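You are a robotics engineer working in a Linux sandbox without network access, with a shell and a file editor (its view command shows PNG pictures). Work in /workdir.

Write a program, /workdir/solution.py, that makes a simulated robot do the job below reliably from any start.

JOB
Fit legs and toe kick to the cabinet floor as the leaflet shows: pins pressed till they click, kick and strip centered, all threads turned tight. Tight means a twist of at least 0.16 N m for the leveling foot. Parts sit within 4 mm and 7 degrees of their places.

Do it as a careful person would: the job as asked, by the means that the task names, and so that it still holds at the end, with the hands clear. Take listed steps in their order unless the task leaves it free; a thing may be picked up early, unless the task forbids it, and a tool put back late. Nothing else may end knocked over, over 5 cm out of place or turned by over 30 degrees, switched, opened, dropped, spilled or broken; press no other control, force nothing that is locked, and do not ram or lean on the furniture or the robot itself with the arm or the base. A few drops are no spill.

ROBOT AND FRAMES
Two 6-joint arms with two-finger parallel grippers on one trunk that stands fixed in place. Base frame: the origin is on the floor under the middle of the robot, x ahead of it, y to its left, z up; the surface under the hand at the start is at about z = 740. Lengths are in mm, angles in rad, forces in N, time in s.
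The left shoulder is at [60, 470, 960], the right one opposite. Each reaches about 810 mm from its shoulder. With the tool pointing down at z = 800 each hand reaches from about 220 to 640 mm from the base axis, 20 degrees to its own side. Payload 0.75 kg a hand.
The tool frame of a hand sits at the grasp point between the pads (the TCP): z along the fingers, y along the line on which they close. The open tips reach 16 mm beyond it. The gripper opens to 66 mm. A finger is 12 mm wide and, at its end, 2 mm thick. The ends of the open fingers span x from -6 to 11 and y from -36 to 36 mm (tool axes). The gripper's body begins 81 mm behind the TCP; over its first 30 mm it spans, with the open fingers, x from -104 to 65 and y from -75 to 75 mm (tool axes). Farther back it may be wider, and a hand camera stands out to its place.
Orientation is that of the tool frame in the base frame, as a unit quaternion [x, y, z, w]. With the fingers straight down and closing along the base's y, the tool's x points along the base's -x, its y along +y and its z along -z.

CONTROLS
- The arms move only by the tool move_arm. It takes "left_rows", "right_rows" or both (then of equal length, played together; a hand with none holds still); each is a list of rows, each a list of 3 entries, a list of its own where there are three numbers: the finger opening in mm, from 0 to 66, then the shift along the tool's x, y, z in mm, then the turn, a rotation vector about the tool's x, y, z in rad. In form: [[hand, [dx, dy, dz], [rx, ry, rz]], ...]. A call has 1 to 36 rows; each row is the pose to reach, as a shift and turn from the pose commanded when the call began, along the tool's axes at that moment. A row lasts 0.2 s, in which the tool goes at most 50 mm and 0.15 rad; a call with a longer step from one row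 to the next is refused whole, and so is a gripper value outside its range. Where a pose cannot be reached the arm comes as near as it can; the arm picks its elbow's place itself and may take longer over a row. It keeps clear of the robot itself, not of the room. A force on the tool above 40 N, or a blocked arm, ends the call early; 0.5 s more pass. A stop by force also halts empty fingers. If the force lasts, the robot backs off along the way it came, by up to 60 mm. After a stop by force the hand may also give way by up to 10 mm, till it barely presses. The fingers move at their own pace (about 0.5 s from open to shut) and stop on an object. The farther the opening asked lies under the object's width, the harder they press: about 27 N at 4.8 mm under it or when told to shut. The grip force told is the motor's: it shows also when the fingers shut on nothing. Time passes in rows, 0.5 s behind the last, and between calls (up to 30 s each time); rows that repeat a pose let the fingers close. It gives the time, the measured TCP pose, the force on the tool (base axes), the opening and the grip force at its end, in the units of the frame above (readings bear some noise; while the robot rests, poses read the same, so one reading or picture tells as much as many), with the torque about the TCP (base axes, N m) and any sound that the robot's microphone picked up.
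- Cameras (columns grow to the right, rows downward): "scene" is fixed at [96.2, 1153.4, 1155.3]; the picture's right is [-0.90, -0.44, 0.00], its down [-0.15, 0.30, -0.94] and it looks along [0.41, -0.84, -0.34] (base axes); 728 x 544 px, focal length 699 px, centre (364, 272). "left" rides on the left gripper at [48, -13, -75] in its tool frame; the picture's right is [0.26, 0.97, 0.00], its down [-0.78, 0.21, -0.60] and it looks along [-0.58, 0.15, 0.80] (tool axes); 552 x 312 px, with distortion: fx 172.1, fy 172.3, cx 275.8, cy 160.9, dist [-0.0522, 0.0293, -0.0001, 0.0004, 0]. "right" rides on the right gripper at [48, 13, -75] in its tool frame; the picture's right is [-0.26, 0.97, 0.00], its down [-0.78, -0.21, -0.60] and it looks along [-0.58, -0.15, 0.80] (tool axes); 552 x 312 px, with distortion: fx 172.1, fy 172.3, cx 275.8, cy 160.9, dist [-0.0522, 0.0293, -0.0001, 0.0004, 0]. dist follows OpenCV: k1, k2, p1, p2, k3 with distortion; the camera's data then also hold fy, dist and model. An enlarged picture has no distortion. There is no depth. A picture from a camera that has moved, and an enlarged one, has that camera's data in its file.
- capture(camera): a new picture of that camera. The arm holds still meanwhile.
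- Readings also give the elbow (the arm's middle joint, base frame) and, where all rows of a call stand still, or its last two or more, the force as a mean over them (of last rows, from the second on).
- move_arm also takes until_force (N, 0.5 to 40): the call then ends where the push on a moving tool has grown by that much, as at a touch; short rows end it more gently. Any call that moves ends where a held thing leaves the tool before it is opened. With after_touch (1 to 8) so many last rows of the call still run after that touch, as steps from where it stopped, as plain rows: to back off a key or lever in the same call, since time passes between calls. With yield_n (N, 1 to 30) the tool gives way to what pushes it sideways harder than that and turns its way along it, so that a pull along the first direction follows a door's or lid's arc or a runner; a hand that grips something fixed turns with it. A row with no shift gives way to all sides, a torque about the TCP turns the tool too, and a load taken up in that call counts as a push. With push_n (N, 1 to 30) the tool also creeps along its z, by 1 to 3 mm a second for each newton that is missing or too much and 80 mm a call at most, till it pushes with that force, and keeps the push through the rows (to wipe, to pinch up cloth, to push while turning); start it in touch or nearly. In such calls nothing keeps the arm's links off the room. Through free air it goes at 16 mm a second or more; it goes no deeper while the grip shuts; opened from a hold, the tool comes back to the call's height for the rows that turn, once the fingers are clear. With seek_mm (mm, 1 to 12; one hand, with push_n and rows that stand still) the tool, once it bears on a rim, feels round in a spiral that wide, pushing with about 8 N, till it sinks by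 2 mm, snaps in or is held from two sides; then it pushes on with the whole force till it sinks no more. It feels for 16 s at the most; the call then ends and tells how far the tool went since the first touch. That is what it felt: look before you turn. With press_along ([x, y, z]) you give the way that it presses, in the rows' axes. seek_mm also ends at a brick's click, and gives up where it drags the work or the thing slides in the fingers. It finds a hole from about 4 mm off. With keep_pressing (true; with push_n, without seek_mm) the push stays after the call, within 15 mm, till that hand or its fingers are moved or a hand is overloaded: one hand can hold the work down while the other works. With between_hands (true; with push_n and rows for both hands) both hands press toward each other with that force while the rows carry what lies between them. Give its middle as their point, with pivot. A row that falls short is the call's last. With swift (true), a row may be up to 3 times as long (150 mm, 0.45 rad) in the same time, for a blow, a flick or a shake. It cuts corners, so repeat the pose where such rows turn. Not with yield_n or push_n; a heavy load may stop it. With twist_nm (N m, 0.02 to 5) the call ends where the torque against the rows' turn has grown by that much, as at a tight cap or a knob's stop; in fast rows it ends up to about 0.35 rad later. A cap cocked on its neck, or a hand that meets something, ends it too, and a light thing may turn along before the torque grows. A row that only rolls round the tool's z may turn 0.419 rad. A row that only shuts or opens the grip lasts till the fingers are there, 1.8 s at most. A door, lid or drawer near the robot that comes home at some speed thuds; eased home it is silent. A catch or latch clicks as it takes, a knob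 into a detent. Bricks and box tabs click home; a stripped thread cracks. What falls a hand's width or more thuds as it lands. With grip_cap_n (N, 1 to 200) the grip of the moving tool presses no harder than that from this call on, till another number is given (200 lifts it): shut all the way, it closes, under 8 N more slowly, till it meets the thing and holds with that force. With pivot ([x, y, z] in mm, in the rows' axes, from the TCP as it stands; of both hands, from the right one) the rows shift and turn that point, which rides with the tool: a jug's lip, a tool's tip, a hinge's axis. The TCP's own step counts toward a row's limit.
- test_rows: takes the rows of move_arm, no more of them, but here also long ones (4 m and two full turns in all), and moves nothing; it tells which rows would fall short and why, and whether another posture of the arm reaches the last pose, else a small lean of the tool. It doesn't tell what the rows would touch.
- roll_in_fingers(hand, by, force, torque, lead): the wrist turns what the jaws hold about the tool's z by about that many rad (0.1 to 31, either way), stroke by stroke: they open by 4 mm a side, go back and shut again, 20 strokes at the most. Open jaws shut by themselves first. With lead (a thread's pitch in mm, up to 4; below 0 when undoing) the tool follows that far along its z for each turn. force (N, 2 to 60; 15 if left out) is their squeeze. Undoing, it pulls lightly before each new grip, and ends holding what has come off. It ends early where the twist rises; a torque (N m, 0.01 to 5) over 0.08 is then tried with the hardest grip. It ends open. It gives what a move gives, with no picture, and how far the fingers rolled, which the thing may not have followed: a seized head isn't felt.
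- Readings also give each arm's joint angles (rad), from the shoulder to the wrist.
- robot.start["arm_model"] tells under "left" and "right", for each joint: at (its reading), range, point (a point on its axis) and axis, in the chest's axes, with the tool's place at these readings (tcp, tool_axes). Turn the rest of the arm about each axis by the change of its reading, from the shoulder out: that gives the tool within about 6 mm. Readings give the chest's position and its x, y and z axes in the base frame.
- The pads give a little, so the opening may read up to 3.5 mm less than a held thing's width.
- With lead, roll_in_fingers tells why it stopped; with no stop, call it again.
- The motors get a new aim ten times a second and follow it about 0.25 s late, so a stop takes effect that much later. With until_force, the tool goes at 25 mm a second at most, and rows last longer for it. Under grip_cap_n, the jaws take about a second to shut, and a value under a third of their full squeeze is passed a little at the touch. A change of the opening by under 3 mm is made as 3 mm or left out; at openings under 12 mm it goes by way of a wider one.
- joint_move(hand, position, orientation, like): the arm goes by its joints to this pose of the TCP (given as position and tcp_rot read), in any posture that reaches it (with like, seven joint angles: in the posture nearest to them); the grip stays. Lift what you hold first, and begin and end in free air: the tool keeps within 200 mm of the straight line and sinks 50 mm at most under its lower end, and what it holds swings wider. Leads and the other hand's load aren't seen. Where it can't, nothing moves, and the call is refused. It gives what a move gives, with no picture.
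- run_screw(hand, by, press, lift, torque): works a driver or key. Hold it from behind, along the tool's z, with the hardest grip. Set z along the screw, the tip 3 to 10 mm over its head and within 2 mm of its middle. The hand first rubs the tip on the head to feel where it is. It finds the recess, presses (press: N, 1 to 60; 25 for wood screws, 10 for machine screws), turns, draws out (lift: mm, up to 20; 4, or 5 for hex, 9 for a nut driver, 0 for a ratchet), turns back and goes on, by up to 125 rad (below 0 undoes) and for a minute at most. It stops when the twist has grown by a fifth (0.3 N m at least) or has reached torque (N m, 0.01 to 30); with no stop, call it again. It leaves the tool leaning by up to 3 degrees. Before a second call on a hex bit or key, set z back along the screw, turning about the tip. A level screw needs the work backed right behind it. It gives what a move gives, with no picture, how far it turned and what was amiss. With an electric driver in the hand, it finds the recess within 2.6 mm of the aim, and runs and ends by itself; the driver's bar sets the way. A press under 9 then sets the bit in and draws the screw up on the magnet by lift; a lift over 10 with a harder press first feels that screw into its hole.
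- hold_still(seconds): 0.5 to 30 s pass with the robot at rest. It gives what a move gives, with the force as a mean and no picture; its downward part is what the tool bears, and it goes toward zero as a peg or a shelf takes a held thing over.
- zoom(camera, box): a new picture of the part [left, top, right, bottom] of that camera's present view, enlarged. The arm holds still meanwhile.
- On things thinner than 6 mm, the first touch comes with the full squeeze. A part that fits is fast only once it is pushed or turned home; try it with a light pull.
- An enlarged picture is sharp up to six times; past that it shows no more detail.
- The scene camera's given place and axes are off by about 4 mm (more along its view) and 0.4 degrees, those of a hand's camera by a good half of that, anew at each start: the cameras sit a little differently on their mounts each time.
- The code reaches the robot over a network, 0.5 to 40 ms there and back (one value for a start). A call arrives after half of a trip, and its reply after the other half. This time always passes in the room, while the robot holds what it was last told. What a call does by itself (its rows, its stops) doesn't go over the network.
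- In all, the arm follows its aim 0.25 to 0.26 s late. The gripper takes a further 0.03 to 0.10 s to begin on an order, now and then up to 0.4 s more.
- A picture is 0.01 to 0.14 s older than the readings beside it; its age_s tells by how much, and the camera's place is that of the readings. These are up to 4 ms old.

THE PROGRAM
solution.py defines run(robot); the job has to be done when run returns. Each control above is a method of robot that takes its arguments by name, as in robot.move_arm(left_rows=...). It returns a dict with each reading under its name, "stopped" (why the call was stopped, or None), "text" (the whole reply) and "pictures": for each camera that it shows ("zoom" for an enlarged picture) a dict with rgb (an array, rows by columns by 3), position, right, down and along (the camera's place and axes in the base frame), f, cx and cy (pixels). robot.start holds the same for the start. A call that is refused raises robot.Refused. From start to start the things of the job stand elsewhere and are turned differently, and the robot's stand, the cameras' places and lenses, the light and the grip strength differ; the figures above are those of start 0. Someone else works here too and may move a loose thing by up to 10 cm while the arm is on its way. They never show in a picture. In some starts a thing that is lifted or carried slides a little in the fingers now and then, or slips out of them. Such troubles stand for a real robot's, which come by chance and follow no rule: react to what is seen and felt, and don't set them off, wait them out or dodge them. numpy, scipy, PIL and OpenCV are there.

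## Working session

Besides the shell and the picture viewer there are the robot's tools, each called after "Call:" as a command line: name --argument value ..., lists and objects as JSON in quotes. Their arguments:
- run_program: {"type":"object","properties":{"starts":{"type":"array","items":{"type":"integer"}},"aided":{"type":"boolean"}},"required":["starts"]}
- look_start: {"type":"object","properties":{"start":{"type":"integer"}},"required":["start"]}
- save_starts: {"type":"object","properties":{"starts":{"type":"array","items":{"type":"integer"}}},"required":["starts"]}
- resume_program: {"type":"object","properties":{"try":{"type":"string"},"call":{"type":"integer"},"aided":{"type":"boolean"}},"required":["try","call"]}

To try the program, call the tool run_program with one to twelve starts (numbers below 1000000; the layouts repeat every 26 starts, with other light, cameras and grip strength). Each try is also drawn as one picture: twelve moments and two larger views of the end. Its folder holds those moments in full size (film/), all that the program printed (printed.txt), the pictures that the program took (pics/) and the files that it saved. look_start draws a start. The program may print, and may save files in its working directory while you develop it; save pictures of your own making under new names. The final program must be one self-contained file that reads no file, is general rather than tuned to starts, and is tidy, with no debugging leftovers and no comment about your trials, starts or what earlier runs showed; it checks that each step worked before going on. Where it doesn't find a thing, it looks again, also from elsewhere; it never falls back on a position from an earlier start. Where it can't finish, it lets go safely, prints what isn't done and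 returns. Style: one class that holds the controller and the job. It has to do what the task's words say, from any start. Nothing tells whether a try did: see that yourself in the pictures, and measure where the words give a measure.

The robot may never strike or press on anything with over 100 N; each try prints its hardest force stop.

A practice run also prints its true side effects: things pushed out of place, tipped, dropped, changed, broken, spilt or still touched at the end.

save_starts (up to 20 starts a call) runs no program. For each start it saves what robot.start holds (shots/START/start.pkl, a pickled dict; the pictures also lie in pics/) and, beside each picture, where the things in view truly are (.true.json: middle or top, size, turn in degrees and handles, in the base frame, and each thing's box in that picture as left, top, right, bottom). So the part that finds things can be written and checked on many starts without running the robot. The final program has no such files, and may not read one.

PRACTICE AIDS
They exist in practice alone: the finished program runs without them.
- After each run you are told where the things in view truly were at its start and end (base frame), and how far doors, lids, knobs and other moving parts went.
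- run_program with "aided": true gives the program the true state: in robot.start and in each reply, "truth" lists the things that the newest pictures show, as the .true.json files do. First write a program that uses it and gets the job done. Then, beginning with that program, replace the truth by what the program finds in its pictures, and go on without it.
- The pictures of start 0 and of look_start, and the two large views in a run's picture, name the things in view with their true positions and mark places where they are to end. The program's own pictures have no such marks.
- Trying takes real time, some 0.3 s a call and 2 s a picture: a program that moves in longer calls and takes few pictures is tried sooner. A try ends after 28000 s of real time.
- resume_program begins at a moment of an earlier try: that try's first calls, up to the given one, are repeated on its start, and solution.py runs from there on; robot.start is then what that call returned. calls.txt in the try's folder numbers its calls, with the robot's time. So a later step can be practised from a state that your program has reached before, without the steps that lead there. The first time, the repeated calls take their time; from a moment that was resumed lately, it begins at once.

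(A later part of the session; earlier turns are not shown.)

```bash
cd /workdir; cat src/c_vis.py src/d_find.py
```

```text
# ---------------------------------------------------------------- pictures

def lens_of(picture):
    """The camera's data as the robot gives them."""
    axes = Rotation.from_matrix(np.transpose([picture['right'], picture['down'], picture['along']]))
    T = frame(picture['position'], axes.as_matrix())
    return Record(given=T, T=T, f=picture['f'], centre=np.array([picture['cx'], picture['cy']]),
                  size=np.array(picture['rgb'].shape[1::-1]))


def box_around(lens, T, points, margin):
    """The part of the picture of a camera at T that shows world points with a margin in mm."""
    uv, depth = project(Record(T=T, f=lens.f, centre=lens.centre), points)
    pad = margin * lens.f / np.maximum(depth[:, None], 40)
    low, high = np.clip((uv - pad).min(0), 0, lens.size), np.clip((uv + pad).max(0), 0, lens.size)
    half = lens.size / 2 * np.clip(((high - low) / lens.size).max(), 1 / 5.5, 1)
    middle = np.clip((low + high) / 2, half, lens.size - half)
    return [*(middle - half).tolist(), *(middle + half).tolist()]


def make_view(picture):
    """A picture to work with. Its pose T and its screens, (shape, pose) pairs in the way, are set by the caller."""
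    lens = lens_of(picture)
    return Record(rgb=np.asarray(picture['rgb'], np.uint8), given=lens.T, T=lens.T, f=lens.f, centre=lens.centre - .5,
                  size=lens.size, screens=[], token=object())


def recent(count):
    """Keep what a function gave for the views that it was last asked about."""
    def wrap(function):
        kept = {}

        def cached(view, *args):
            key = (view.token, *args)
            kept[key] = kept.pop(key) if key in kept else function(view, *args)
            if len(kept) > count:
                del kept[next(iter(kept))]
            return kept[key]
        return cached
    return wrap


def smoothed(view):
    return cv2.GaussianBlur(view.rgb.astype(np.float32), (0, 0), .7)


@recent(4)
def gradients(view):
    """The picture's slopes along its columns and rows, and their size in its grain."""
    image = smoothed(view)
    gx, gy = (cv2.Sobel(image, -1, *d, scale=1 / 8) for d in ((1, 0), (0, 1)))
    return gx, gy, max(float(np.median(np.sqrt((gx[::2, ::2] ** 2 + gy[::2, ::2] ** 2).mean(2)))), .3)


def project(view, P):
    Y = (P - view.T[:3, 3]) @ view.T[:3, :3]
    depth = np.maximum(Y[..., 2:], 1.)
    return Y[..., :2] / depth * view.f + view.centre, depth[..., 0]


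def on_plane(view, uv, z):
    """Where the rays through pixels meet a level plane."""
    uv = np.asarray(uv, float)
    ray = np.concatenate([(uv - view.centre) / view.f, np.ones_like(uv[..., :1])], -1) @ view.T[:3, :3].T
    return view.T[:3, 3] + ray * ((z - view.T[2, 3]) / np.minimum(ray[..., 2:], -1e-3))


def in_picture(view, uv, margin=3):
    return ((uv > margin) & (uv < view.size - 1 - margin)).all(-1)


def sample(image, uv):
    uv = uv.astype(np.float32)
    return cv2.remap(image, uv[..., 0], uv[..., 1], cv2.INTER_LINEAR, borderMode=cv2.BORDER_REPLICATE)


def unscreened(view, P, screens=()):
    free = np.ones(len(P), bool)
    for s, T in [*view.screens, *screens]:
        back = inv(T)
        free &= ~hidden(s, apply(back, P), apply(back, view.T[:3, 3]))
    return free


def visible_edges(view, s, T, screens=()):
    """Edge points of a posed shape in view: world points, pixel normals and weights."""
    P, D, weight = outline(s, apply(inv(T), view.T[:3, 3]))
    P, D = apply(T, P), D @ T[:3, :3].T
    uv, depth = project(view, P)
    along = project(view, P + .1 * D)[0] - uv
    length = np.linalg.norm(along, axis=1) * 10
    keep = in_picture(view, uv) & (depth > 20)
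    keep[keep] = unscreened(view, P[keep], screens)
    weight = weight * np.minimum(1, length * s.step / 2) * np.minimum(1, 2 * length * depth / view.f)
    return P[keep], unit(along[keep])[:, ::-1] * [1, -1], weight[keep]


def edge_peaks(view, uv, normal, reach):
    """Along each normal: the offsets and strengths (0 to 1) of the edges that cross it."""
    offsets = np.arange(-reach - 1, reach + 2, dtype=float)
    line = uv[:, None] + offsets[:, None] * normal[:, None]
    tangent = (normal[:, ::-1] * [1, -1])[:, None]
    *slopes, grain = gradients(view)
    gx, gy = (sum(sample(g, line + t * tangent) for t in (-1.2, 0, 1.2)) / 3 for g in slopes)
    nx, ny = normal[:, None, :1], normal[:, None, 1:]
    across = np.sqrt(((gx * nx + gy * ny) ** 2).mean(2))
    astray = np.sqrt(((gx * ny - gy * nx) ** 2).mean(2))
    a, b, c = across[:, :-2], across[:, 1:-1], across[:, 2:]
    peak = (b > a) & (b >= c) & (astray[:, 1:-1] < .45 * b)
    sharp = np.maximum(b - .8 * np.minimum(np.roll(across, 3, 1), np.roll(across, -3, 1))[:, 1:-1], 0)
    fine = np.clip(.5 * (a - c) / np.minimum(a - 2 * b + c, -1e-6), -.5, .5)
    return offsets[1:-1] + fine, peak * sharp ** 2 / (sharp ** 2 + (2 * grain) ** 2)


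def fit(s, T0, prior, views, screens=(), blur=4., start=None):
    """The pose near T0 (covariance prior) that lays the shape's edges on those of the pictures.

    blur is how many pixels the start may be off. The result also tells the share of the edges
    that were found (score), how much of them was in view (seen) and the covariance (cov).
    """
    T, stiff = T0 if start is None else start, np.linalg.inv(prior)
    result = Record(T=T, score=0., seen=0., cov=prior, info=0 * stiff)
    for sigma in [*np.geomspace(max(blur, .8), .8, 2 + int(2 * np.log2(max(blur, 1)))), .7]:
        found = []
        for view in views:
            P, normal, weight = visible_edges(view, s, T, screens)
            if len(P):
                uv = project(view, P)[0]
                found.append((view, apply(inv(T), P), normal, weight, uv,
                              *edge_peaks(view, uv, normal, int(2.5 * sigma + 1))))
        if not found:
            return result
        for _ in range(3):
            H, g, hit, total = np.zeros((6, 6)), np.zeros(6), 0, 0
            for view, local, normal, weight, uv0, offset, strength in found:
                P = apply(T, local)
                uv, depth = project(view, P)
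                miss = offset - ((uv - uv0) * normal).sum(1)[:, None]
                like = strength * np.exp(-.5 * (miss / sigma) ** 2)
                mass = like.sum(1)
                pull = np.c_[normal * view.f, -((uv - view.centre) * normal).sum(1)] / depth[:, None] @ view.T[:3, :3].T
                J = np.c_[pull, np.cross(P - T[:3, 3], pull)]
                w = weight ** 2 * mass / (mass + .15) / (2 * sigma ** 2 + 1)
                H += J.T @ (J * w[:, None])
                g += J.T @ (w * (like * miss).sum(1) / (mass + 1e-9))
                hit += weight @ (strength * np.exp(-.5 * (miss / 1.2) ** 2)).max(1)
                total += weight.sum()
            T = nudged(T, np.linalg.solve(H + stiff, g - stiff @ gap(T, T0)))
        result = Record(T=T, score=hit / max(total, 1e-6), seen=total, cov=np.linalg.inv(H + stiff), info=H)
    return result


@recent(60)
def ridges(view):
    """For each pixel, how clear an edge runs through it and in which direction, both from 0 to 255."""
    gx, gy, grain = gradients(view)
    xx, xy, yy = ((a * b).mean(2) for a, b in ((gx, gx), (gx, gy), (gy, gy)))
    size, angle = np.sqrt(xx + yy), .5 * np.arctan2(2 * xy, xx - yy)
    normal = np.stack([np.cos(angle), np.sin(angle)], -1)
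    grid = np.stack(np.meshgrid(*map(np.arange, view.size)), -1)
    near = [sample(size, grid + k * normal) for k in (-1, 1, -3, 3)]
    sharp = np.maximum(size - .8 * np.minimum(*near[2:]), 0) * (size >= np.maximum(*near[:2]))
    return np.uint8(255 * sharp ** 2 / (sharp ** 2 + (3 * grain) ** 2)), np.uint8(angle % PI / PI * 255)


@recent(16)
def soft_ridges(view, radius):
    """Eight maps, one for each edge direction, of how near a clear edge lies, from 0 to 255."""
    strength, angle = ridges(view)
    shares = np.float32(np.maximum(np.cos(2 * PI * (np.arange(256) / 255 - np.arange(8)[:, None] / 8)), 0) ** 3)
    return np.uint8([np.minimum(cv2.GaussianBlur(strength * share[angle], (0, 0), radius) * 2.5 * radius, 255)
                     for share in shares])


def vote(view, s, T, shifts, grid, screens=(), most=90):
    """For each shift of the posed shape, the share of its edges near edges of the picture; and their weight."""
    P, normal, weight = visible_edges(view, s, T, screens)
    if weight.sum() < 4:
        return np.zeros(len(shifts)), 0.
    total, pick = weight.sum(), np.linspace(0, len(P) - 1, min(most, len(P))).astype(int)
    P, normal, weight = P[pick], normal[pick], weight[pick]
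    uv, depth = project(view, P + shifts[:, None])
    maps = soft_ridges(view, int(np.clip(round(.5 * grid * view.f / np.median(depth)), 1, 6)))
    u, v = np.moveaxis(np.clip(np.rint(uv), 0, view.size - 1).astype(int), -1, 0)
    direction = np.rint(np.arctan2(normal[:, 1], normal[:, 0]) * 8 / PI).astype(int) % 8
    return (maps[direction, v, u] * in_picture(view, uv, 0)) @ weight / weight.sum() / 255, total


# ---------------------------------------------------------------- finding things

# For each kind: how many there are, the height of its telling face, and the least and most of its
# brightness, warmth (red over blue, logarithmic) and redness (red over green), against the table top.
LOOKS = {
    'kick': (1, 826, (.1, .9), (-1., -.2), (-.6, -.07)), 'strip': (1, 756, (.15, .85), (.3, .8), (.22, .42)),
    'block': (1, 760, (.75, 2.), (.28, .8), (.06, .3)), 'pin': (4, 748, (.2, 2.), (.8, 4.), (.38, 2.)),
    'socket': (4, 760, (0., .55), (-.35, .3), (-.15, .15)), 'foot': (4, 764, (0., .6), (-.35, .3), (-.15, .15)),
    'leg': (4, 830, (.3, 2.5), (-.4, .2), (-.2, .12)), 'clip': (2, 764, (.2, 2.5), (-.5, .15), (-.2, .12)),
    'table': (1, TABLE, (.55, 1.6), (-.15, .15), (-.1, .1)),
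}
# The directions of a part that can point down when it rests on the table; the usual ones first.
DOWNS = {
    'socket': [(0, 0, -1), (0, 0, 1), (0, 1, .116), (0, -1, .116), (-1, 0, .116)],
    'pin': [(1, 0, 0), (0, 0, 1), (1, 0, -.36)], 'leg': [(0, 0, -1), (1, 0, 0)],
    'foot': [(0, 0, -1), (0, 0, 1), (1, 0, -.393)],
    'clip': [(0, 0, -1), (1, 0, 0), (-1, 0, 0), (0, -1, 0), (0, 1, 0), (0, -.108, 1)],
    'kick': [(0, 0, -1), (0, 1, 0)], 'strip': [(0, 0, -1), (0, 1, 0), (0, -1, 0), (0, 0, 1)], 'block': [(0, 0, -1)],
}
USUAL = {'pin': 2}
FOLDS = {'pin': 0, 'foot': 0, 'leg': 4, 'kick': 2, 'strip': 2, 'block': 2}
CELL = 4.
GRID = np.stack(np.meshgrid(np.arange(176, 860, CELL), np.arange(-500, 770, CELL), [0.], indexing='ij'), -1)[:, :, 0]
SPOTS = np.array([[x, y, TABLE] for x in range(275, 640, 25) for y in range(-300, 620, 25)], float)


def resting(kind, down, place, yaw, level=TABLE):
    """The pose of a part that rests on a level with its middle over place."""
    down = unit(down)
    R = turn(EZ * yaw) @ (turn(EX * PI) if down[2] > .999 else aligning(down, -EZ))
    s = SHAPES[kind]
    return frame([*(place[:2] - (R @ s.middle)[:2]), level - (np.vstack(s.corners) @ R[2]).min()], R)


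def yaws(kind, down, step):
    folds = FOLDS.get(kind, 1) if abs(unit(down)[2]) > .999 else 1
    return np.arange(0, 2 * PI / folds - 1e-6, step * DEG) if folds else [0.]


def middle_of(thing):
    return apply(thing.T, SHAPES[thing.kind].middle)


def table_colour(views, panel):
    places = GRID[18:126:4, 10:-10:4].reshape(-1, 3) + EZ * TABLE
    places = places[distance(SHAPES['panel'], apply(inv(panel), places)) > 10]
    pixels = [(view, project(view, places)[0]) for view in views]
    return np.median(np.vstack([sample(smoothed(view), uv[None])[0][in_picture(view, uv)] for view, uv in pixels]), 0)


def tint(view, kind):
    """Which pixels have the colour of a kind."""
    r, g, b = np.moveaxis((smoothed(view) + 2) / view.white, 2, 0)
    marks = (r + g + b) / 3, np.log(r / b), np.log(r / g)
    return np.prod([(m > low) & (m < high) for m, (low, high) in zip(marks, LOOKS[kind][2:])], 0).astype(np.float32)


def covered(view, screens):
    """Which pixels the posed shapes take up."""
    mask = np.zeros(view.size[::-1], np.uint8)
    for s, T in screens:
        for corners in s.corners:
            P = apply(T, corners)
            P = np.vstack([P + t * (np.roll(P, k, 0) - P) for k in (1, 2, 4) for t in (0, .25, .5, .75)])
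            uv, depth = project(view, P)
            if (depth > 8).sum() > 2:
                cv2.fillConvexPoly(mask, cv2.convexHull(np.rint(uv[depth > 8]).astype(np.int32)), 1)
    return cv2.dilate(mask, np.ones((7, 7))) > 0


def heat(views, kind, screens, level=None):
    """For each cell of the table, how well the views agree that the kind's colour shows there."""
    places = GRID + EZ * (level or LOOKS[kind][1])
    screens = [(s, T) for s, T in screens if apply(T, np.vstack(s.corners))[:, 2].max() > places[0, 0, 2] - 25]
    votes, weights = np.zeros((2, *GRID.shape[:2]))
    for view in views:
        free = ~covered(view, view.screens + screens)
        marks = tint(view, kind) * free
        if kind in ('leg', 'clip'):
            marks = np.minimum(cv2.GaussianBlur(ridges(view)[0] * marks, (0, 0), view.f / 60) / 34, 1)
        uv, depth = project(view, places)
        weight = in_picture(view, uv) * (sample(free.astype(np.float32), uv) > .5) * (300 / np.maximum(depth, 200)) ** 3
        votes += weight * sample(marks, uv)
        weights += weight
    return (votes / (weights + .15)).astype(np.float32)


def table_top(views):
    """Which cells lie on the table, whose near edge is found by its colour."""
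    white = cv2.blur(heat(views, 'table', []), (21, 1))
    return (np.cumsum(white > .4, axis=0) > 2) | (GRID[..., 0] > 238)


def slide(mm=6., degrees=8.):
    """Covariance of a thing that rests on a level surface."""
    return spread([mm, mm, 1.], [.6, .6, degrees])


def agree(kind, T, views, screens=(), blur=4.):
    """Fit a resting thing in each view that shows it, and join the results."""
    s, fits = SHAPES[kind], []
    for view in views:
        uv, depth = project(view, apply(T, np.vstack(s.corners)))
        if (in_picture(view, uv) & (depth < 520)).any() or s.radius > 90:
            fits.append(fit(s, T, spread([6, 6, 2], [1, 1, 8]), [view], screens, blur))
    fits = [f for f in fits if f.seen > 10]
    H, g = np.linalg.inv(slide(20, 20)), np.zeros(6)
    for f in fits:
        if f.score > .45:
            weight = f.info @ np.linalg.inv(np.eye(6) + spread(1.5, .3) @ f.info)
            H, g = H + weight, g + weight @ gap(f.T, T)
    seen = sum(f.seen for f in fits)
    return Record(kind=kind, T=nudged(T, np.linalg.solve(H, g) * [1, 1, 0, 0, 0, 1]), fitted=False, seen=seen,
                  score=sum(f.score * f.seen for f in fits) / (seen + 8))


def best_votes(kind, poses, views, shifts, grid, screens=()):
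    """Pairs of share and pose: for each posed shape the shift that the views speak for most, best first."""
    shares, weights = np.zeros((len(poses), len(shifts))), np.full((len(poses), 1), 8.)
    for view in views:
        for k, T in enumerate(poses):
            share, weight = vote(view, SHAPES[kind], T, shifts, grid, screens)
            shares[k] += share * weight
            weights[k] += weight
    found = [(share.max(), moved(T, shifts[share.argmax()])) for T, share in zip(poses, shares / weights)]
    return sorted(found, key=lambda pair: -pair[0])


def square(half_x, half_y, step):
    return np.array([[x, y, 0] for x in np.arange(-half_x, half_x + .1, step) for y in np.arange(-half_y, half_y + .1, step)])


def guesses(kind, place, views, screens, downs, step, level):
    """The views that show a place best, and the likely rests of a part there as (share, pose, down)."""
    probes = np.vstack([[*place[:2], level + z] + square(20, 20, 20) for z in (0, SHAPES[kind].high[2])])

    def worth(view):
        uv, depth = project(view, probes)
        return (in_picture(view, uv, 6) & unscreened(view, probes, screens)).mean() ** 2 * min(view.f / depth.mean(), 1.3)

    best = [view for view in sorted(views, key=worth)[:-3:-1] if worth(view) > .05]
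    step *= .7 if kind == 'pin' else 1
    found = []
    for down in (downs or DOWNS[kind][:USUAL.get(kind, 1)]) if best else ():
        poses = [resting(kind, down, place, yaw, level) for yaw in yaws(kind, down, 20 if kind == 'pin' else 3.4 * step)]
        found += [(*pair, down) for pair in best_votes(kind, poses, best, square(7 * step, 7 * step, step), step, screens)[:3]]
    return best, sorted(found, key=lambda guess: -guess[0])


def find_near(kind, place, views, screens=(), downs=None, level=TABLE):
    """The best fit of a part of that kind around a place."""
    best, likely = guesses(kind, place, views, screens, downs, 3., level)
    found = [Record(score=0.)]
    for _, T, down in likely[:6]:
        T = fit(SHAPES[kind], T, slide(), best[:1], screens, best[0].f / 85).T
        T = resting(kind, down, apply(T, SHAPES[kind].middle), yaw_of(T, kind, down), level)
        found.append(agree(kind, T, views, screens))
    return max(found, key=lambda thing: thing.score)


def yaw_of(T, kind, down):
    return rotvec(T[:3, :3] @ resting(kind, down, EZ, 0)[:3, :3].T)[2]


def bar_guesses(kind, views, screens, level, downs):
    """Likely poses of one of the long things on a level, one for each side that it may lie on."""
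    s = SHAPES[kind]
    _, width, height = abs(resting(kind, downs[0], EZ, 0)[:3, :3]) @ (s.high - s.low)
    warm = heat(views, kind, [pair for pair in screens if level < PANEL_TOP or pair[0] is not SHAPES['panel']], level + height)
    warm *= table_top(views)
    offsets, best = square(200, 200, CELL).reshape(101, 101, 3), (0, None)
    for yaw in np.arange(0, PI, 2 * DEG):
        x, y, _ = np.moveaxis(abs(offsets @ turn(EZ * yaw)), 2, 0)
        inside = (x < s.high[0]) * np.clip(width / 2 + 2 - y, 0, 4)
        around = (x < s.high[0] + 20) * (y < width / 2 + 22) * (inside == 0)
        match = cv2.filter2D(warm, -1, inside / inside.sum() - .7 * around / around.sum(), borderType=cv2.BORDER_CONSTANT)
        best = max(best, (match.max(), (GRID.reshape(-1, 3)[match.argmax()], yaw)), key=lambda pair: pair[0])
    for down in downs if best[0] > .15 else ():
        place, yaw = best[1]
        poses = [resting(kind, down, place, yaw + extra * DEG, level) for extra in np.arange(-3, 3.1, 1)]
        yield best_votes(kind, poses, views, square(6, 15, 3) @ turn(EZ * yaw).T, 3, screens)[0][1]


def find_bar(kind, views, screens, level=TABLE):
    """The best fit of one of the long things that stands upright on a level."""
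    for T in bar_guesses(kind, views, screens, level, [-EZ]):
        return agree(kind, agree(kind, T, views, screens, 6).T, views, screens)
    return Record(score=0.)


def find_fallen(kind, views, things):
    """The best fit of a bar that may lie on any side, and somewhat aslant."""
    s, screens, found = SHAPES[kind], screens_of(things), []
    for level in LEVELS[:3 if kind == 'strip' else 2]:
        for downs in [DOWNS[kind]] if kind == 'strip' else [[down] for down in DOWNS[kind]]:
            for T in bar_guesses(kind, views, screens, level, downs):
                flat = kind == 'kick' and T[2, 2] < .5
                prior = spread([6, 6, 4], [12 if flat else 1.5, 1.5, 3], upright(T, 0)[:3, :3], T[:3, :3] @ s.middle)
                found.append(Record(kind=kind, **vars(fit(s, T, prior, views, screens, 8))))
    found = [bar for bar in found if bar.seen > 100 and not any(overlap(bar, t) for t in things if t.kind == 'panel')]
    return max(found, key=lambda bar: bar.seen * (bar.score - .6) + 100 * bar.score, default=Record(score=0.))


def side_up(T, view, screens):
    """The fit of a strip near T with that side up which explains the most edges; T's own side where that is in doubt."""
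    s, fits = SHAPES['strip'], []
    middle = apply(T, s.middle)
    level = min(LEVELS, key=lambda z: abs(z + 9 - middle[2]))
    for down in DOWNS['strip']:
        P = resting('strip', down, middle, heading(T), level)
        found = fit(s, P, spread([5, 5, .3], [.1, .1, 5], lever=P[:3, :3] @ s.middle), [view], screens, view.f / 35)
        fits.append((found.seen * (found.score - .55) * (1.3 if T[2, :3] @ down < -.7 else 1), found))
    return max(fits, key=lambda pair: pair[0])[1]


def end_of(view, kind, T, end):
    """How far from the middle of a posed bar the colour of its top ends on one side; None where it doesn't show."""
    x = np.arange(172, 245, .25)
    lines = np.array([np.c_[end * x, 0 * x + y, 0 * x + SHAPES[kind].high[2]] for y in (-2, 0, 2)])
    uv = project(view, apply(T, lines))[0]
    colour = np.log(sample(smoothed(view), uv).mean(0) + 8)
    jump = np.linalg.norm(colour[10:] - colour[:-10], axis=1) * in_picture(view, uv).all(0)[10:]
    first = np.argmax(jump > .25)
    if jump[first] > .25 and unscreened(view, apply(T, lines[1, :first + 20])).all():
        inner, outer = (np.exp(colour[np.clip(first + k, 0, len(x) - 1)]) for k in (-2, 18))
        share = np.clip((outer - np.exp(colour[first:first + 18])) @ (outer - inner) / norm(outer - inner) ** 2, 0, 1)
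        return x[first] + .25 * (share.sum() - .5)
    return None


def find_leaflet(views, kick, screens):
    poses = [frame([max(kick[0], 650) + 75, kick[1], TABLE], turn(EZ * yaw * DEG) @ LEAFLET_LEAN) for yaw in range(-12, 13, 3)]
    T = best_votes('leaflet', poses, views, square(95, 150, 5), 6, screens)[0][1]
    return agree('leaflet', T, views, screens, 8)


def screens_of(things):
    return [(SHAPES[thing.kind], thing.T) for thing in things if thing.kind != 'platform']


def find_parts(kind, views, things, wanted, downs=None, panel=None):
    """Up to wanted further parts of a kind, away from the known things: on the table, or else on the panel."""
    level, things = PANEL_TOP if panel else TABLE, [thing for thing in things if thing is not panel]
    height = level + 14 if downs else LOOKS[kind][1]
    top = table_top(views)
    warm = cv2.GaussianBlur(heat(views, kind, screens_of(things), height) * top, (0, 0), 1 if kind == 'pin' else 2.5)

    def outside(thing, z):
        return distance(SHAPES[thing.kind], apply(inv(thing.T), GRID.reshape(-1, 3) + EZ * z)).reshape(warm.shape)

    for thing in things:
        warm *= outside(thing, level + 12) > (2 if kind == 'pin' else 8)
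    if panel:
        warm *= outside(panel, level - 5) < 0
    seeds, found = [], []
    while warm.max() > .1 and len(seeds) < 40:
        seeds.append(GRID.reshape(-1, 3)[warm.argmax()])
        warm *= np.linalg.norm(GRID - seeds[-1], axis=2) > (20 if kind == 'pin' else 32)

    def around(place):
        return [t for t in things + found if norm(middle_of(t)[:2] - place[:2]) < SHAPES[t.kind].radius + 110]

    ranked = [guess for seed in seeds for guess in guesses(kind, seed, views, screens_of(around(seed)), downs, 5., level)[1][:1]]
    for _, T, _ in sorted(ranked, key=lambda guess: -guess[0])[:3 * wanted + 3]:
        place = apply(T, SHAPES[kind].middle)
        if sum(part.score > .55 for part in found) < wanted and all(norm(middle_of(part) - place) > 18 for part in found):
            part = find_near(kind, place, views, screens_of(around(place)), downs, level)
            if (part.score > .4 and top.flat[np.linalg.norm(GRID - middle_of(part), axis=2).argmin()]
                    and not any(overlap(part, other) for other in around(place))):
                found.append(part)
    return sorted(found, key=lambda part: -part.score)[:wanted]


def credible(kind, found):
    """Whether a close look found a part. A standing leg mirrors what is around it and shows only some of its edges."""
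    return found.score > (.36 if kind == 'leg' and found.T[2, 2] > .9 else .47)


def overlap(a, b):
    """Whether a would stand inside the bounds of b."""
    s, P = SHAPES[b.kind], apply(inv(b.T) @ a.T, part_points(a.kind))
    return ((P > s.low + 3.5) & (P < s.high - 3.5)).all(1).mean() > .02
```

```bash
cd /workdir; cat src/e_grasp.py src/f_arm.py
```

```text
# ---------------------------------------------------------------- ways to hold a part

# Point on the part, line along which the fingers close, width there, where that point lies on the pads (x, z),
# and the price of fitting the part with that pinch. Spare pinches only serve to fetch a part from an awkward place.
SPARE = np.inf
PINCHES = {
    'socket': [*(((0, 0, 15), axis, 36.9, (PAD_X, 8), 0) for axis in (EX, EY)), ((8, 0, 2), EY, 42., (PAD_X, 11), SPARE)],
    'pin': [((0, 0, 7), EY, 16., (PAD_X, 12), 0), ((0, 0, 0), EZ, 28.3, (PAD_X, 12), SPARE)],
    'leg': [((0, 0, 72), EY, 28., (PAD_X, 2), 0), ((0, 0, 72), EY, 28., (PAD_X, 9), 3)],
    'clip': [((0, 0, 14), EX, 37., (PAD_X, 7), 0), ((0, 33, 19), EX, 28., (PAD_X, 4), SPARE),
             *(((x, 30.1, 19.5), EY, 31.4, (PAD_X, 12), SPARE) for x in (-4.5, 4.5))],
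    'foot': [((0, 0, 20), EY, 46., (0, 7), 0), ((0, 0, 7), EY, 33.2, (PAD_X, 12), SPARE)],
    'kick': [((x, 0, z), EY, 12., (PAD_X, 3), abs(x) / 30 + price)
             for x in (0, 20, -20, 40, -40) for z, price in ((35, 0), (45, 3), (63, 9))],
    'strip': [*(((x, 0, 9), EY, 19.2, (PAD_X, 11), abs(x) / 30) for x in (0, 30, -30, 60, -60)),
              *(((x, 0, 8), EZ, 16., (PAD_X, 10), SPARE) for x in (0, 20, -20))],
}
# Fingers need not close square on a part, which then swings into line: the leans and twists that serve, in degrees.
LEANS = {'kick': range(-24, 25, 2), 'strip': range(-24, 25, 2), 'socket': range(-18, 19, 6), 'clip': range(-18, 19, 6),
         'leg': range(-12, 13, 6)}
TWISTS = dict.fromkeys(('socket', 'pin', 'leg', 'clip'), range(-24, 25, 8))
# A bar is hooked in: it leans about its outer lower edge, comes down beside its place and is pushed over.
BARS = {'kick': Record(edge=np.array([0, 6., 0]), lean=15 * DEG, aside=-3.5),
        'strip': Record(edge=np.array([0, 6.5, 0]), lean=13 * DEG, aside=4.)}


@lru_cache(None)
def holds(kind):
    """All ways to hold a part: its pose in the tool frame and the width between the pads."""
    found = []
    for point, axis, width, (x, z), price in PINCHES[kind]:
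        for y in (axis, -axis):
            for angle in np.arange(-180, 180, 15 if axis[2] else 5) * DEG:
                way = turn(y * angle) @ (EX if axis[2] else -EZ)
                T = inv(frame(point, np.transpose([np.cross(y, way), y, way])) @ frame([-x, 0, -z]))
                if play(kind, T, width + 4) > .2 and (price < SPARE or play(kind, T, width + 14) > 2):
                    found.append(Record(T=T, width=width, point=point, pinch=apply(T, point), price=price))
    return found


def play(kind, T, opening):
    """The room between the open hand and a part that lies at T in the tool frame."""
    return distance(SHAPES[kind], apply(inv(T), hand_points(2 * int(opening / 2)))).min()


def twins(kind, T):
    """The poses that look the same as T."""
    count = FOLDS.get(kind, 1) or 24
    return [T @ frame(R=turn(EZ * 2 * PI * k / count)) for k in range(count)]


def swung(kind, T, lean, twist):
    """For each hold, the pose into which a part at T swings as fingers that lean and are twisted close on it."""
    points = apply(T, [hold.point for hold in holds(kind)])
    axes = np.array([hold.T[1, :3] for hold in holds(kind)]) @ T[:3, :3].T
    lift = np.array([EZ * (hold.width / 2 + 4) * abs(np.sin(lean)) for hold in holds(kind)])
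    R = turn(EZ * twist) @ Rotation.from_rotvec(unit(np.cross(EZ, axes)) * lean).as_matrix()
    poses = np.tile(T, (len(R), 1, 1))
    poses[:, :3, :3], poses[:, :3, 3] = R @ T[:3, :3], points + lift + np.einsum('hij,hj->hi', R, T[:3, 3] - points)
    return poses


def hooked(kind, lean, aside, height):
    """The pose of a bar on its way in, in the frame of its seat; lean and aside are shares of the full ones."""
    bar = BARS[kind]
    return frame(bar.edge + [0, aside * bar.aside, height], turn(-EX * lean * bar.lean)) @ frame(-bar.edge)


def over(value, limit, scale):
    return (np.maximum(value - limit, 0) / scale) ** 2


def strain(q, T):
    """How awkward postures are: a leaning tool, a stretched elbow, a straight or far turned wrist."""
    q = np.moveaxis(q, -1, 0)
    return (over(np.arccos(np.clip(-T[..., 2, 2], -1, 1)), 0, .5) + over(.85, q[2], .18) + over(.6, q[4], .25)
            + over(abs(q[3]), 1.2, .6) + over(abs(q[5]), 1.6, .9) + over(q[4], 1.85, .2))


def cheapest_stops(cost, extra):
    """The cheapest way from the first row's place to the second's, by way of up to two of the other rows.

    cost tells how hard each hold (column) is at each place, extra is the price of a further carry.
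    Returns the total and the (place, hold) pairs at which the part is taken and set down.
    """
    holding, trail, best = cost[0], [[(0, h)] for h in range(cost.shape[1])], (np.inf, [])
    for carries in range(3 if len(cost) > 2 else 1):
        if carries:
            lying = holding + cost[2:]
            again = lying.min(1)[:, None] + cost[2:] + extra
            came = lying.argmin(1)
            trail = [trail[came[r]] + [(r + 2, came[r]), (r + 2, h)] for h, r in enumerate(again.argmin(0))]
            holding = again.min(0)
        total = holding + cost[1]
        if total.min() < best[0]:
            best = total.min(), trail[total.argmin()] + [(1, total.argmin())]
        if best[0] < (carries + 1) * extra:
            break
    return best

SWEEPS = {
    'left': [(560, 130), (680, 200), (760, 400), (730, 620), (650, 400), (610, 640), (530, 400), (490, 640),
             (410, 400), (380, 640), (300, 400), (290, 620)],
    'right': [(560, 20), (680, -90), (670, -320), (550, -110), (550, -340), (430, -90), (430, -340), (310, -90), (310, -320)],
}


CLUTCH, TIGHT = 19., .3
PATIENCE = 700.
Trouble = RuntimeError


class CabinetBase:
    """Controls both arms and does the job."""

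    def __init__(self, robot):
        self.robot = robot
        self.mishaps = (Trouble, ValueError, LookupError, ArithmeticError, cv2.error, robot.Refused)
        self.arms = {hand: Record(error=np.zeros(18), opening=66., held=None, white=None, trim=np.zeros(6),
                                  synced=False)
                     for hand in SIDE}
        self.things = [Record(kind='platform', T=frame(), fitted=False)]
        self.panel = None
        self.fitted = {}
        self.sightings = []
        self.vacant = []
        self.lost = []
        self.clicks = self.clock = self.deadline = 0
        self.busy = None
        self.scene = lens_of(robot.start['pictures']['scene'])
        self.note(robot.start)
        for hand, arm in self.arms.items():
            arm.lens = lens_of(robot.start['pictures'][hand])
            arm.given_mount = inv(arm.read) @ arm.lens.given
            arm.mount = arm.finger_mount = arm.given_mount
            arm.command = arm.read

    # ------------------------------------------------------------ readings

    def note(self, reply):
        self.clock = reply.get('clock', self.clock)
        self.clicks += any(word in reply.get('text', '').partition('heard')[2] for word in ('snap', 'click'))
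        for hand, arm in self.arms.items():
            if hand + '_position' in reply:
                q = np.delete(reply[hand + '_joint angles'], 2)
                arm.read = frame(reply[hand + '_position'], forward(hand, q)[:3, :3])
                arm.q = inverse(hand, arm.read)
                arm.width = reply[hand + '_opening']
                arm.force = np.array(reply.get(hand + '_mean force', reply[hand + '_force']))
                arm.torque = np.array(reply[hand + '_wrist_torque'])
        return reply

    def pose_at(self, hand, q):
        """Where the tool truly is at read joint angles q."""
        return forward(hand, q + joint_error(hand, q, self.arms[hand].error))

    def tool(self, hand):
        return self.pose_at(hand, self.arms[hand].q)

    def joints_for(self, hand, T, slack=0.):
        """Joint readings that put the tool truly at T, or None where the arm can't."""
        true = inverse(hand, T)
        if ((true < LOWEST_JOINTS - .12) | (true > HIGHEST_JOINTS + .12)).any():
            return None
        error = self.arms[hand].error
        q = true - joint_error(hand, true - error[:6], error)
        inside = (q > LOWEST_JOINTS - slack).all() and (q < HIGHEST_JOINTS + slack).all()
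        return q if inside and true[2] > LOWEST_JOINTS[2] - slack else None

    # ------------------------------------------------------------ free space

    def clearance(self, points, skip=()):
        """How far points stay from the table and the known things, up to 40 mm."""
        least = min(40., points[:, 2].min() - TABLE)
        low, high = points.min(0) - least, points.max(0) + least
        carried = [arm.held.thing for arm in self.arms.values() if arm.held]
        for thing in self.things:
            s = SHAPES[thing.kind]
            middle = apply(thing.T, s.middle)
            reach = abs(thing.T[:3, :3]) @ (s.high - s.middle)
            if (middle + reach < low).any() or (middle - reach > high).any():
                continue
            near = points[(abs(points - middle) < reach + max(least, 0)).all(1)]
            if len(near) and not any(thing is other for other in (*skip, *carried)):
                least = min(least, distance(s, apply(inv(thing.T), near)).min())
        return least

    def bulk(self, hand, opening=None, held=True):
        """Points of the hand and what it holds, in the tool frame."""
        arm = self.arms[hand]
        points = hand_points(2 * int(np.ceil((max(arm.opening, arm.width) if opening is None else opening) / 2)))
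        if held and arm.held:
            points = np.vstack([points, apply(arm.held.T, part_points(arm.held.thing.kind))])
        return points

    def line(self, hand, A, B, step=25.):
        """Joint path on which the tool goes straight from A to B, or None."""
        way = gap(B, A)
        count = int(max(1, np.ceil(norm(way[:3]) / step), np.ceil(norm(way[3:]) / .12)))
        path = [self.joints_for(hand, nudged(A, way * k / count), .06) for k in range(1, count + 1)]
        return None if any(q is None for q in path) else path

    def raised(self, hand, T, height):
        """Joint path from T up to a height, drawing in where the arm is too short for that."""
        if height <= T[2, 3]:
            return []
        inward = unit((shoulder(hand) - T[:3, 3] + T[:3, 2] * HAND) * [1, 1, 0])
        paths = [self.line(hand, T, moved(T, EZ * (height - T[2, 3]) + inward * pull)) for pull in (0, 15, 30, 60, 100, -40)]
        return max((path for path in paths if path), key=lambda path: min(path[-1][2], .6), default=None)

    def route(self, hand, goal):
        """The lowest joint path to a tool pose that keeps clear of everything, or None."""
        start, q_start, q_goal = self.tool(hand), self.arms[hand].q, self.joints_for(hand, goal, .06)
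        if q_goal is None:
            return None
        points = self.bulk(hand)
        ends = [(T[:3, 3], self.clearance(apply(T, points)) - 1.5) for T in (start, goal)]
        held = self.arms[hand].held
        low = (max if held and held.thing.kind == 'kick' else min)(start[2, 3], goal[2, 3])
        for share, height in product((1, .4), low + np.array([0, 25, 50, 80, 110, 150, 190, 240, 300])):
            up, down = self.raised(hand, start, height), self.raised(hand, goal, height)
            if up is None or down is None:
                continue
            a, b = [q_start, *up][-1], [q_goal, *down][-1]
            way = gap(forward(hand, b), forward(hand, a))
            count = int(max(1, norm(way[:3]) / 22, abs(b - a).sum() / .22))
            path = [*up, *(a + (b - a) * k / count for k in range(1, count + 1)), *[q_goal, *down][-2::-1]]
            for q in path:
                T = self.pose_at(hand, q)
                need = share * min(16, *(max(free, 0) + .05 * norm(T[:3, 3] - p) for p, free in ends))
                if self.clearance(apply(T, points)) < need:
                    break
            else:
                return path
        return None

    # ------------------------------------------------------------ motion

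    def send(self, hand, poses, **options):
        """Command poses (as the motors read them), one a row; tells whether the call ran through."""
        arm = self.arms[hand]
        steps = [inv(arm.command) @ T for T in poses]
        rows = [[float(arm.opening), s[:3, 3].tolist(), rotvec(s).tolist()] for s in steps]
        reply = self.note(self.robot.move_arm(**{hand + '_rows': rows}, **options))
        whole = not reply['stopped'] and 'out of reach' not in reply['text']
        arm.command = poses[-1] if whole else forward(hand, arm.q + self.lead(hand, arm.q))
        arm.synced &= whole
        arm.reply = reply
        return whole

    def lead(self, hand, q, direction=0.):
        """How far the joints' aims must lie ahead of q, against sag and against friction in a direction."""
        weight = weight_on(hand, q)
        return self.arms[hand].trim + SAG * weight + (PLAY + PLAY_UNDER_WEIGHT * abs(weight)) * direction

    def resync(self, hand):
        """Make the commanded pose, which no reading tells, a known one. The hand has to be in free air."""
        arm = self.arms[hand]
        goal = forward(hand, arm.q + self.lead(hand, arm.q))
        self.note(self.robot.joint_move(hand=hand, position=goal[:3, 3].tolist(), like=np.insert(arm.q, 2, 0).tolist(),
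                                        orientation=Rotation.from_matrix(goal[:3, :3]).as_quat().tolist()))
        arm.command, arm.synced = goal, True

    def follow(self, hand, path, pace=1., **options):
        """Run along a joint path, starting and ending gently."""
        arm = self.arms[hand]
        knots = np.array([inverse(hand, arm.command), *path])
        poses = [forward(hand, q) for q in knots]
        ways = np.array([gap(b, a) for a, b in zip(poses, poses[1:])])
        cost = np.maximum(np.linalg.norm(ways[:, :3], axis=1) / 44, np.linalg.norm(ways[:, 3:], axis=1) / .12)
        steps = abs(np.diff(knots, axis=0)).max(1) / np.interp(np.minimum(knots[1:, 2], knots[:-1, 2]), [.4, .9], [.06, .2])
        cost = np.r_[0, np.cumsum(np.maximum(cost, steps) + 1e-6)] / pace
        speeds = np.ones(int(np.ceil(cost[-1] + .9)))
        speeds[[0, -1]] = .55
        marks = np.cumsum(speeds) / speeds.sum() * cost[-1]
        rows = [forward(hand, [np.interp(m, cost, j) for j in knots.T]) for m in marks]
        while rows:
            turned = [norm(rotvec(inv(arm.command) @ T)) for T in rows[:36]]
            count = next((k for k, a in enumerate(turned) if a > 2.7), len(turned))
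            if not self.send(hand, rows[:count], **options):
                return False
            rows = rows[count:]
        return True

    def travel(self, hand, goal):
        """Go to a pose through free air. Joint friction can read as a touch, so a stop is followed by a slower try."""
        arm = self.arms[hand]
        for pace in (.6 if arm.held else 1., .3):
            if not arm.synced:
                self.resync(hand)
            path = self.route(hand, goal)
            for _ in range(2):
                if path is None and self.tool(hand)[2, 3] < TABLE + 200:
                    self.rise(hand, 35, .4)
                    path = self.route(hand, goal)
            if path is None:
                raise Trouble('no free way for the %s hand' % hand)
            arm.trim *= max(.3, 1 - norm(path[-1] - arm.q))
            if self.follow(hand, [q + self.lead(hand, q) for q in path], pace):
                return
            if arm.held and not self.grips(hand):
                break
        raise Trouble('the %s hand was stopped on its way' % hand)

    def grips(self, hand):
        """Whether the opening still is that of the part that was taken."""
        arm = self.arms[hand]
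        return -5 < arm.width - arm.held.hold.width < 2.5

    def set_fingers(self, hand, opening, **options):
        arm = self.arms[hand]
        arm.opening = float(np.clip(opening, 0, 66))
        self.send(hand, [arm.command], **options)

    def park(self, hand):
        goal = frame([300, 520 * SIDE[hand], 1010], pointing(0))
        if norm(self.tool(hand)[:3, 3] - goal[:3, 3]) > 30:
            self.travel(hand, goal)
```

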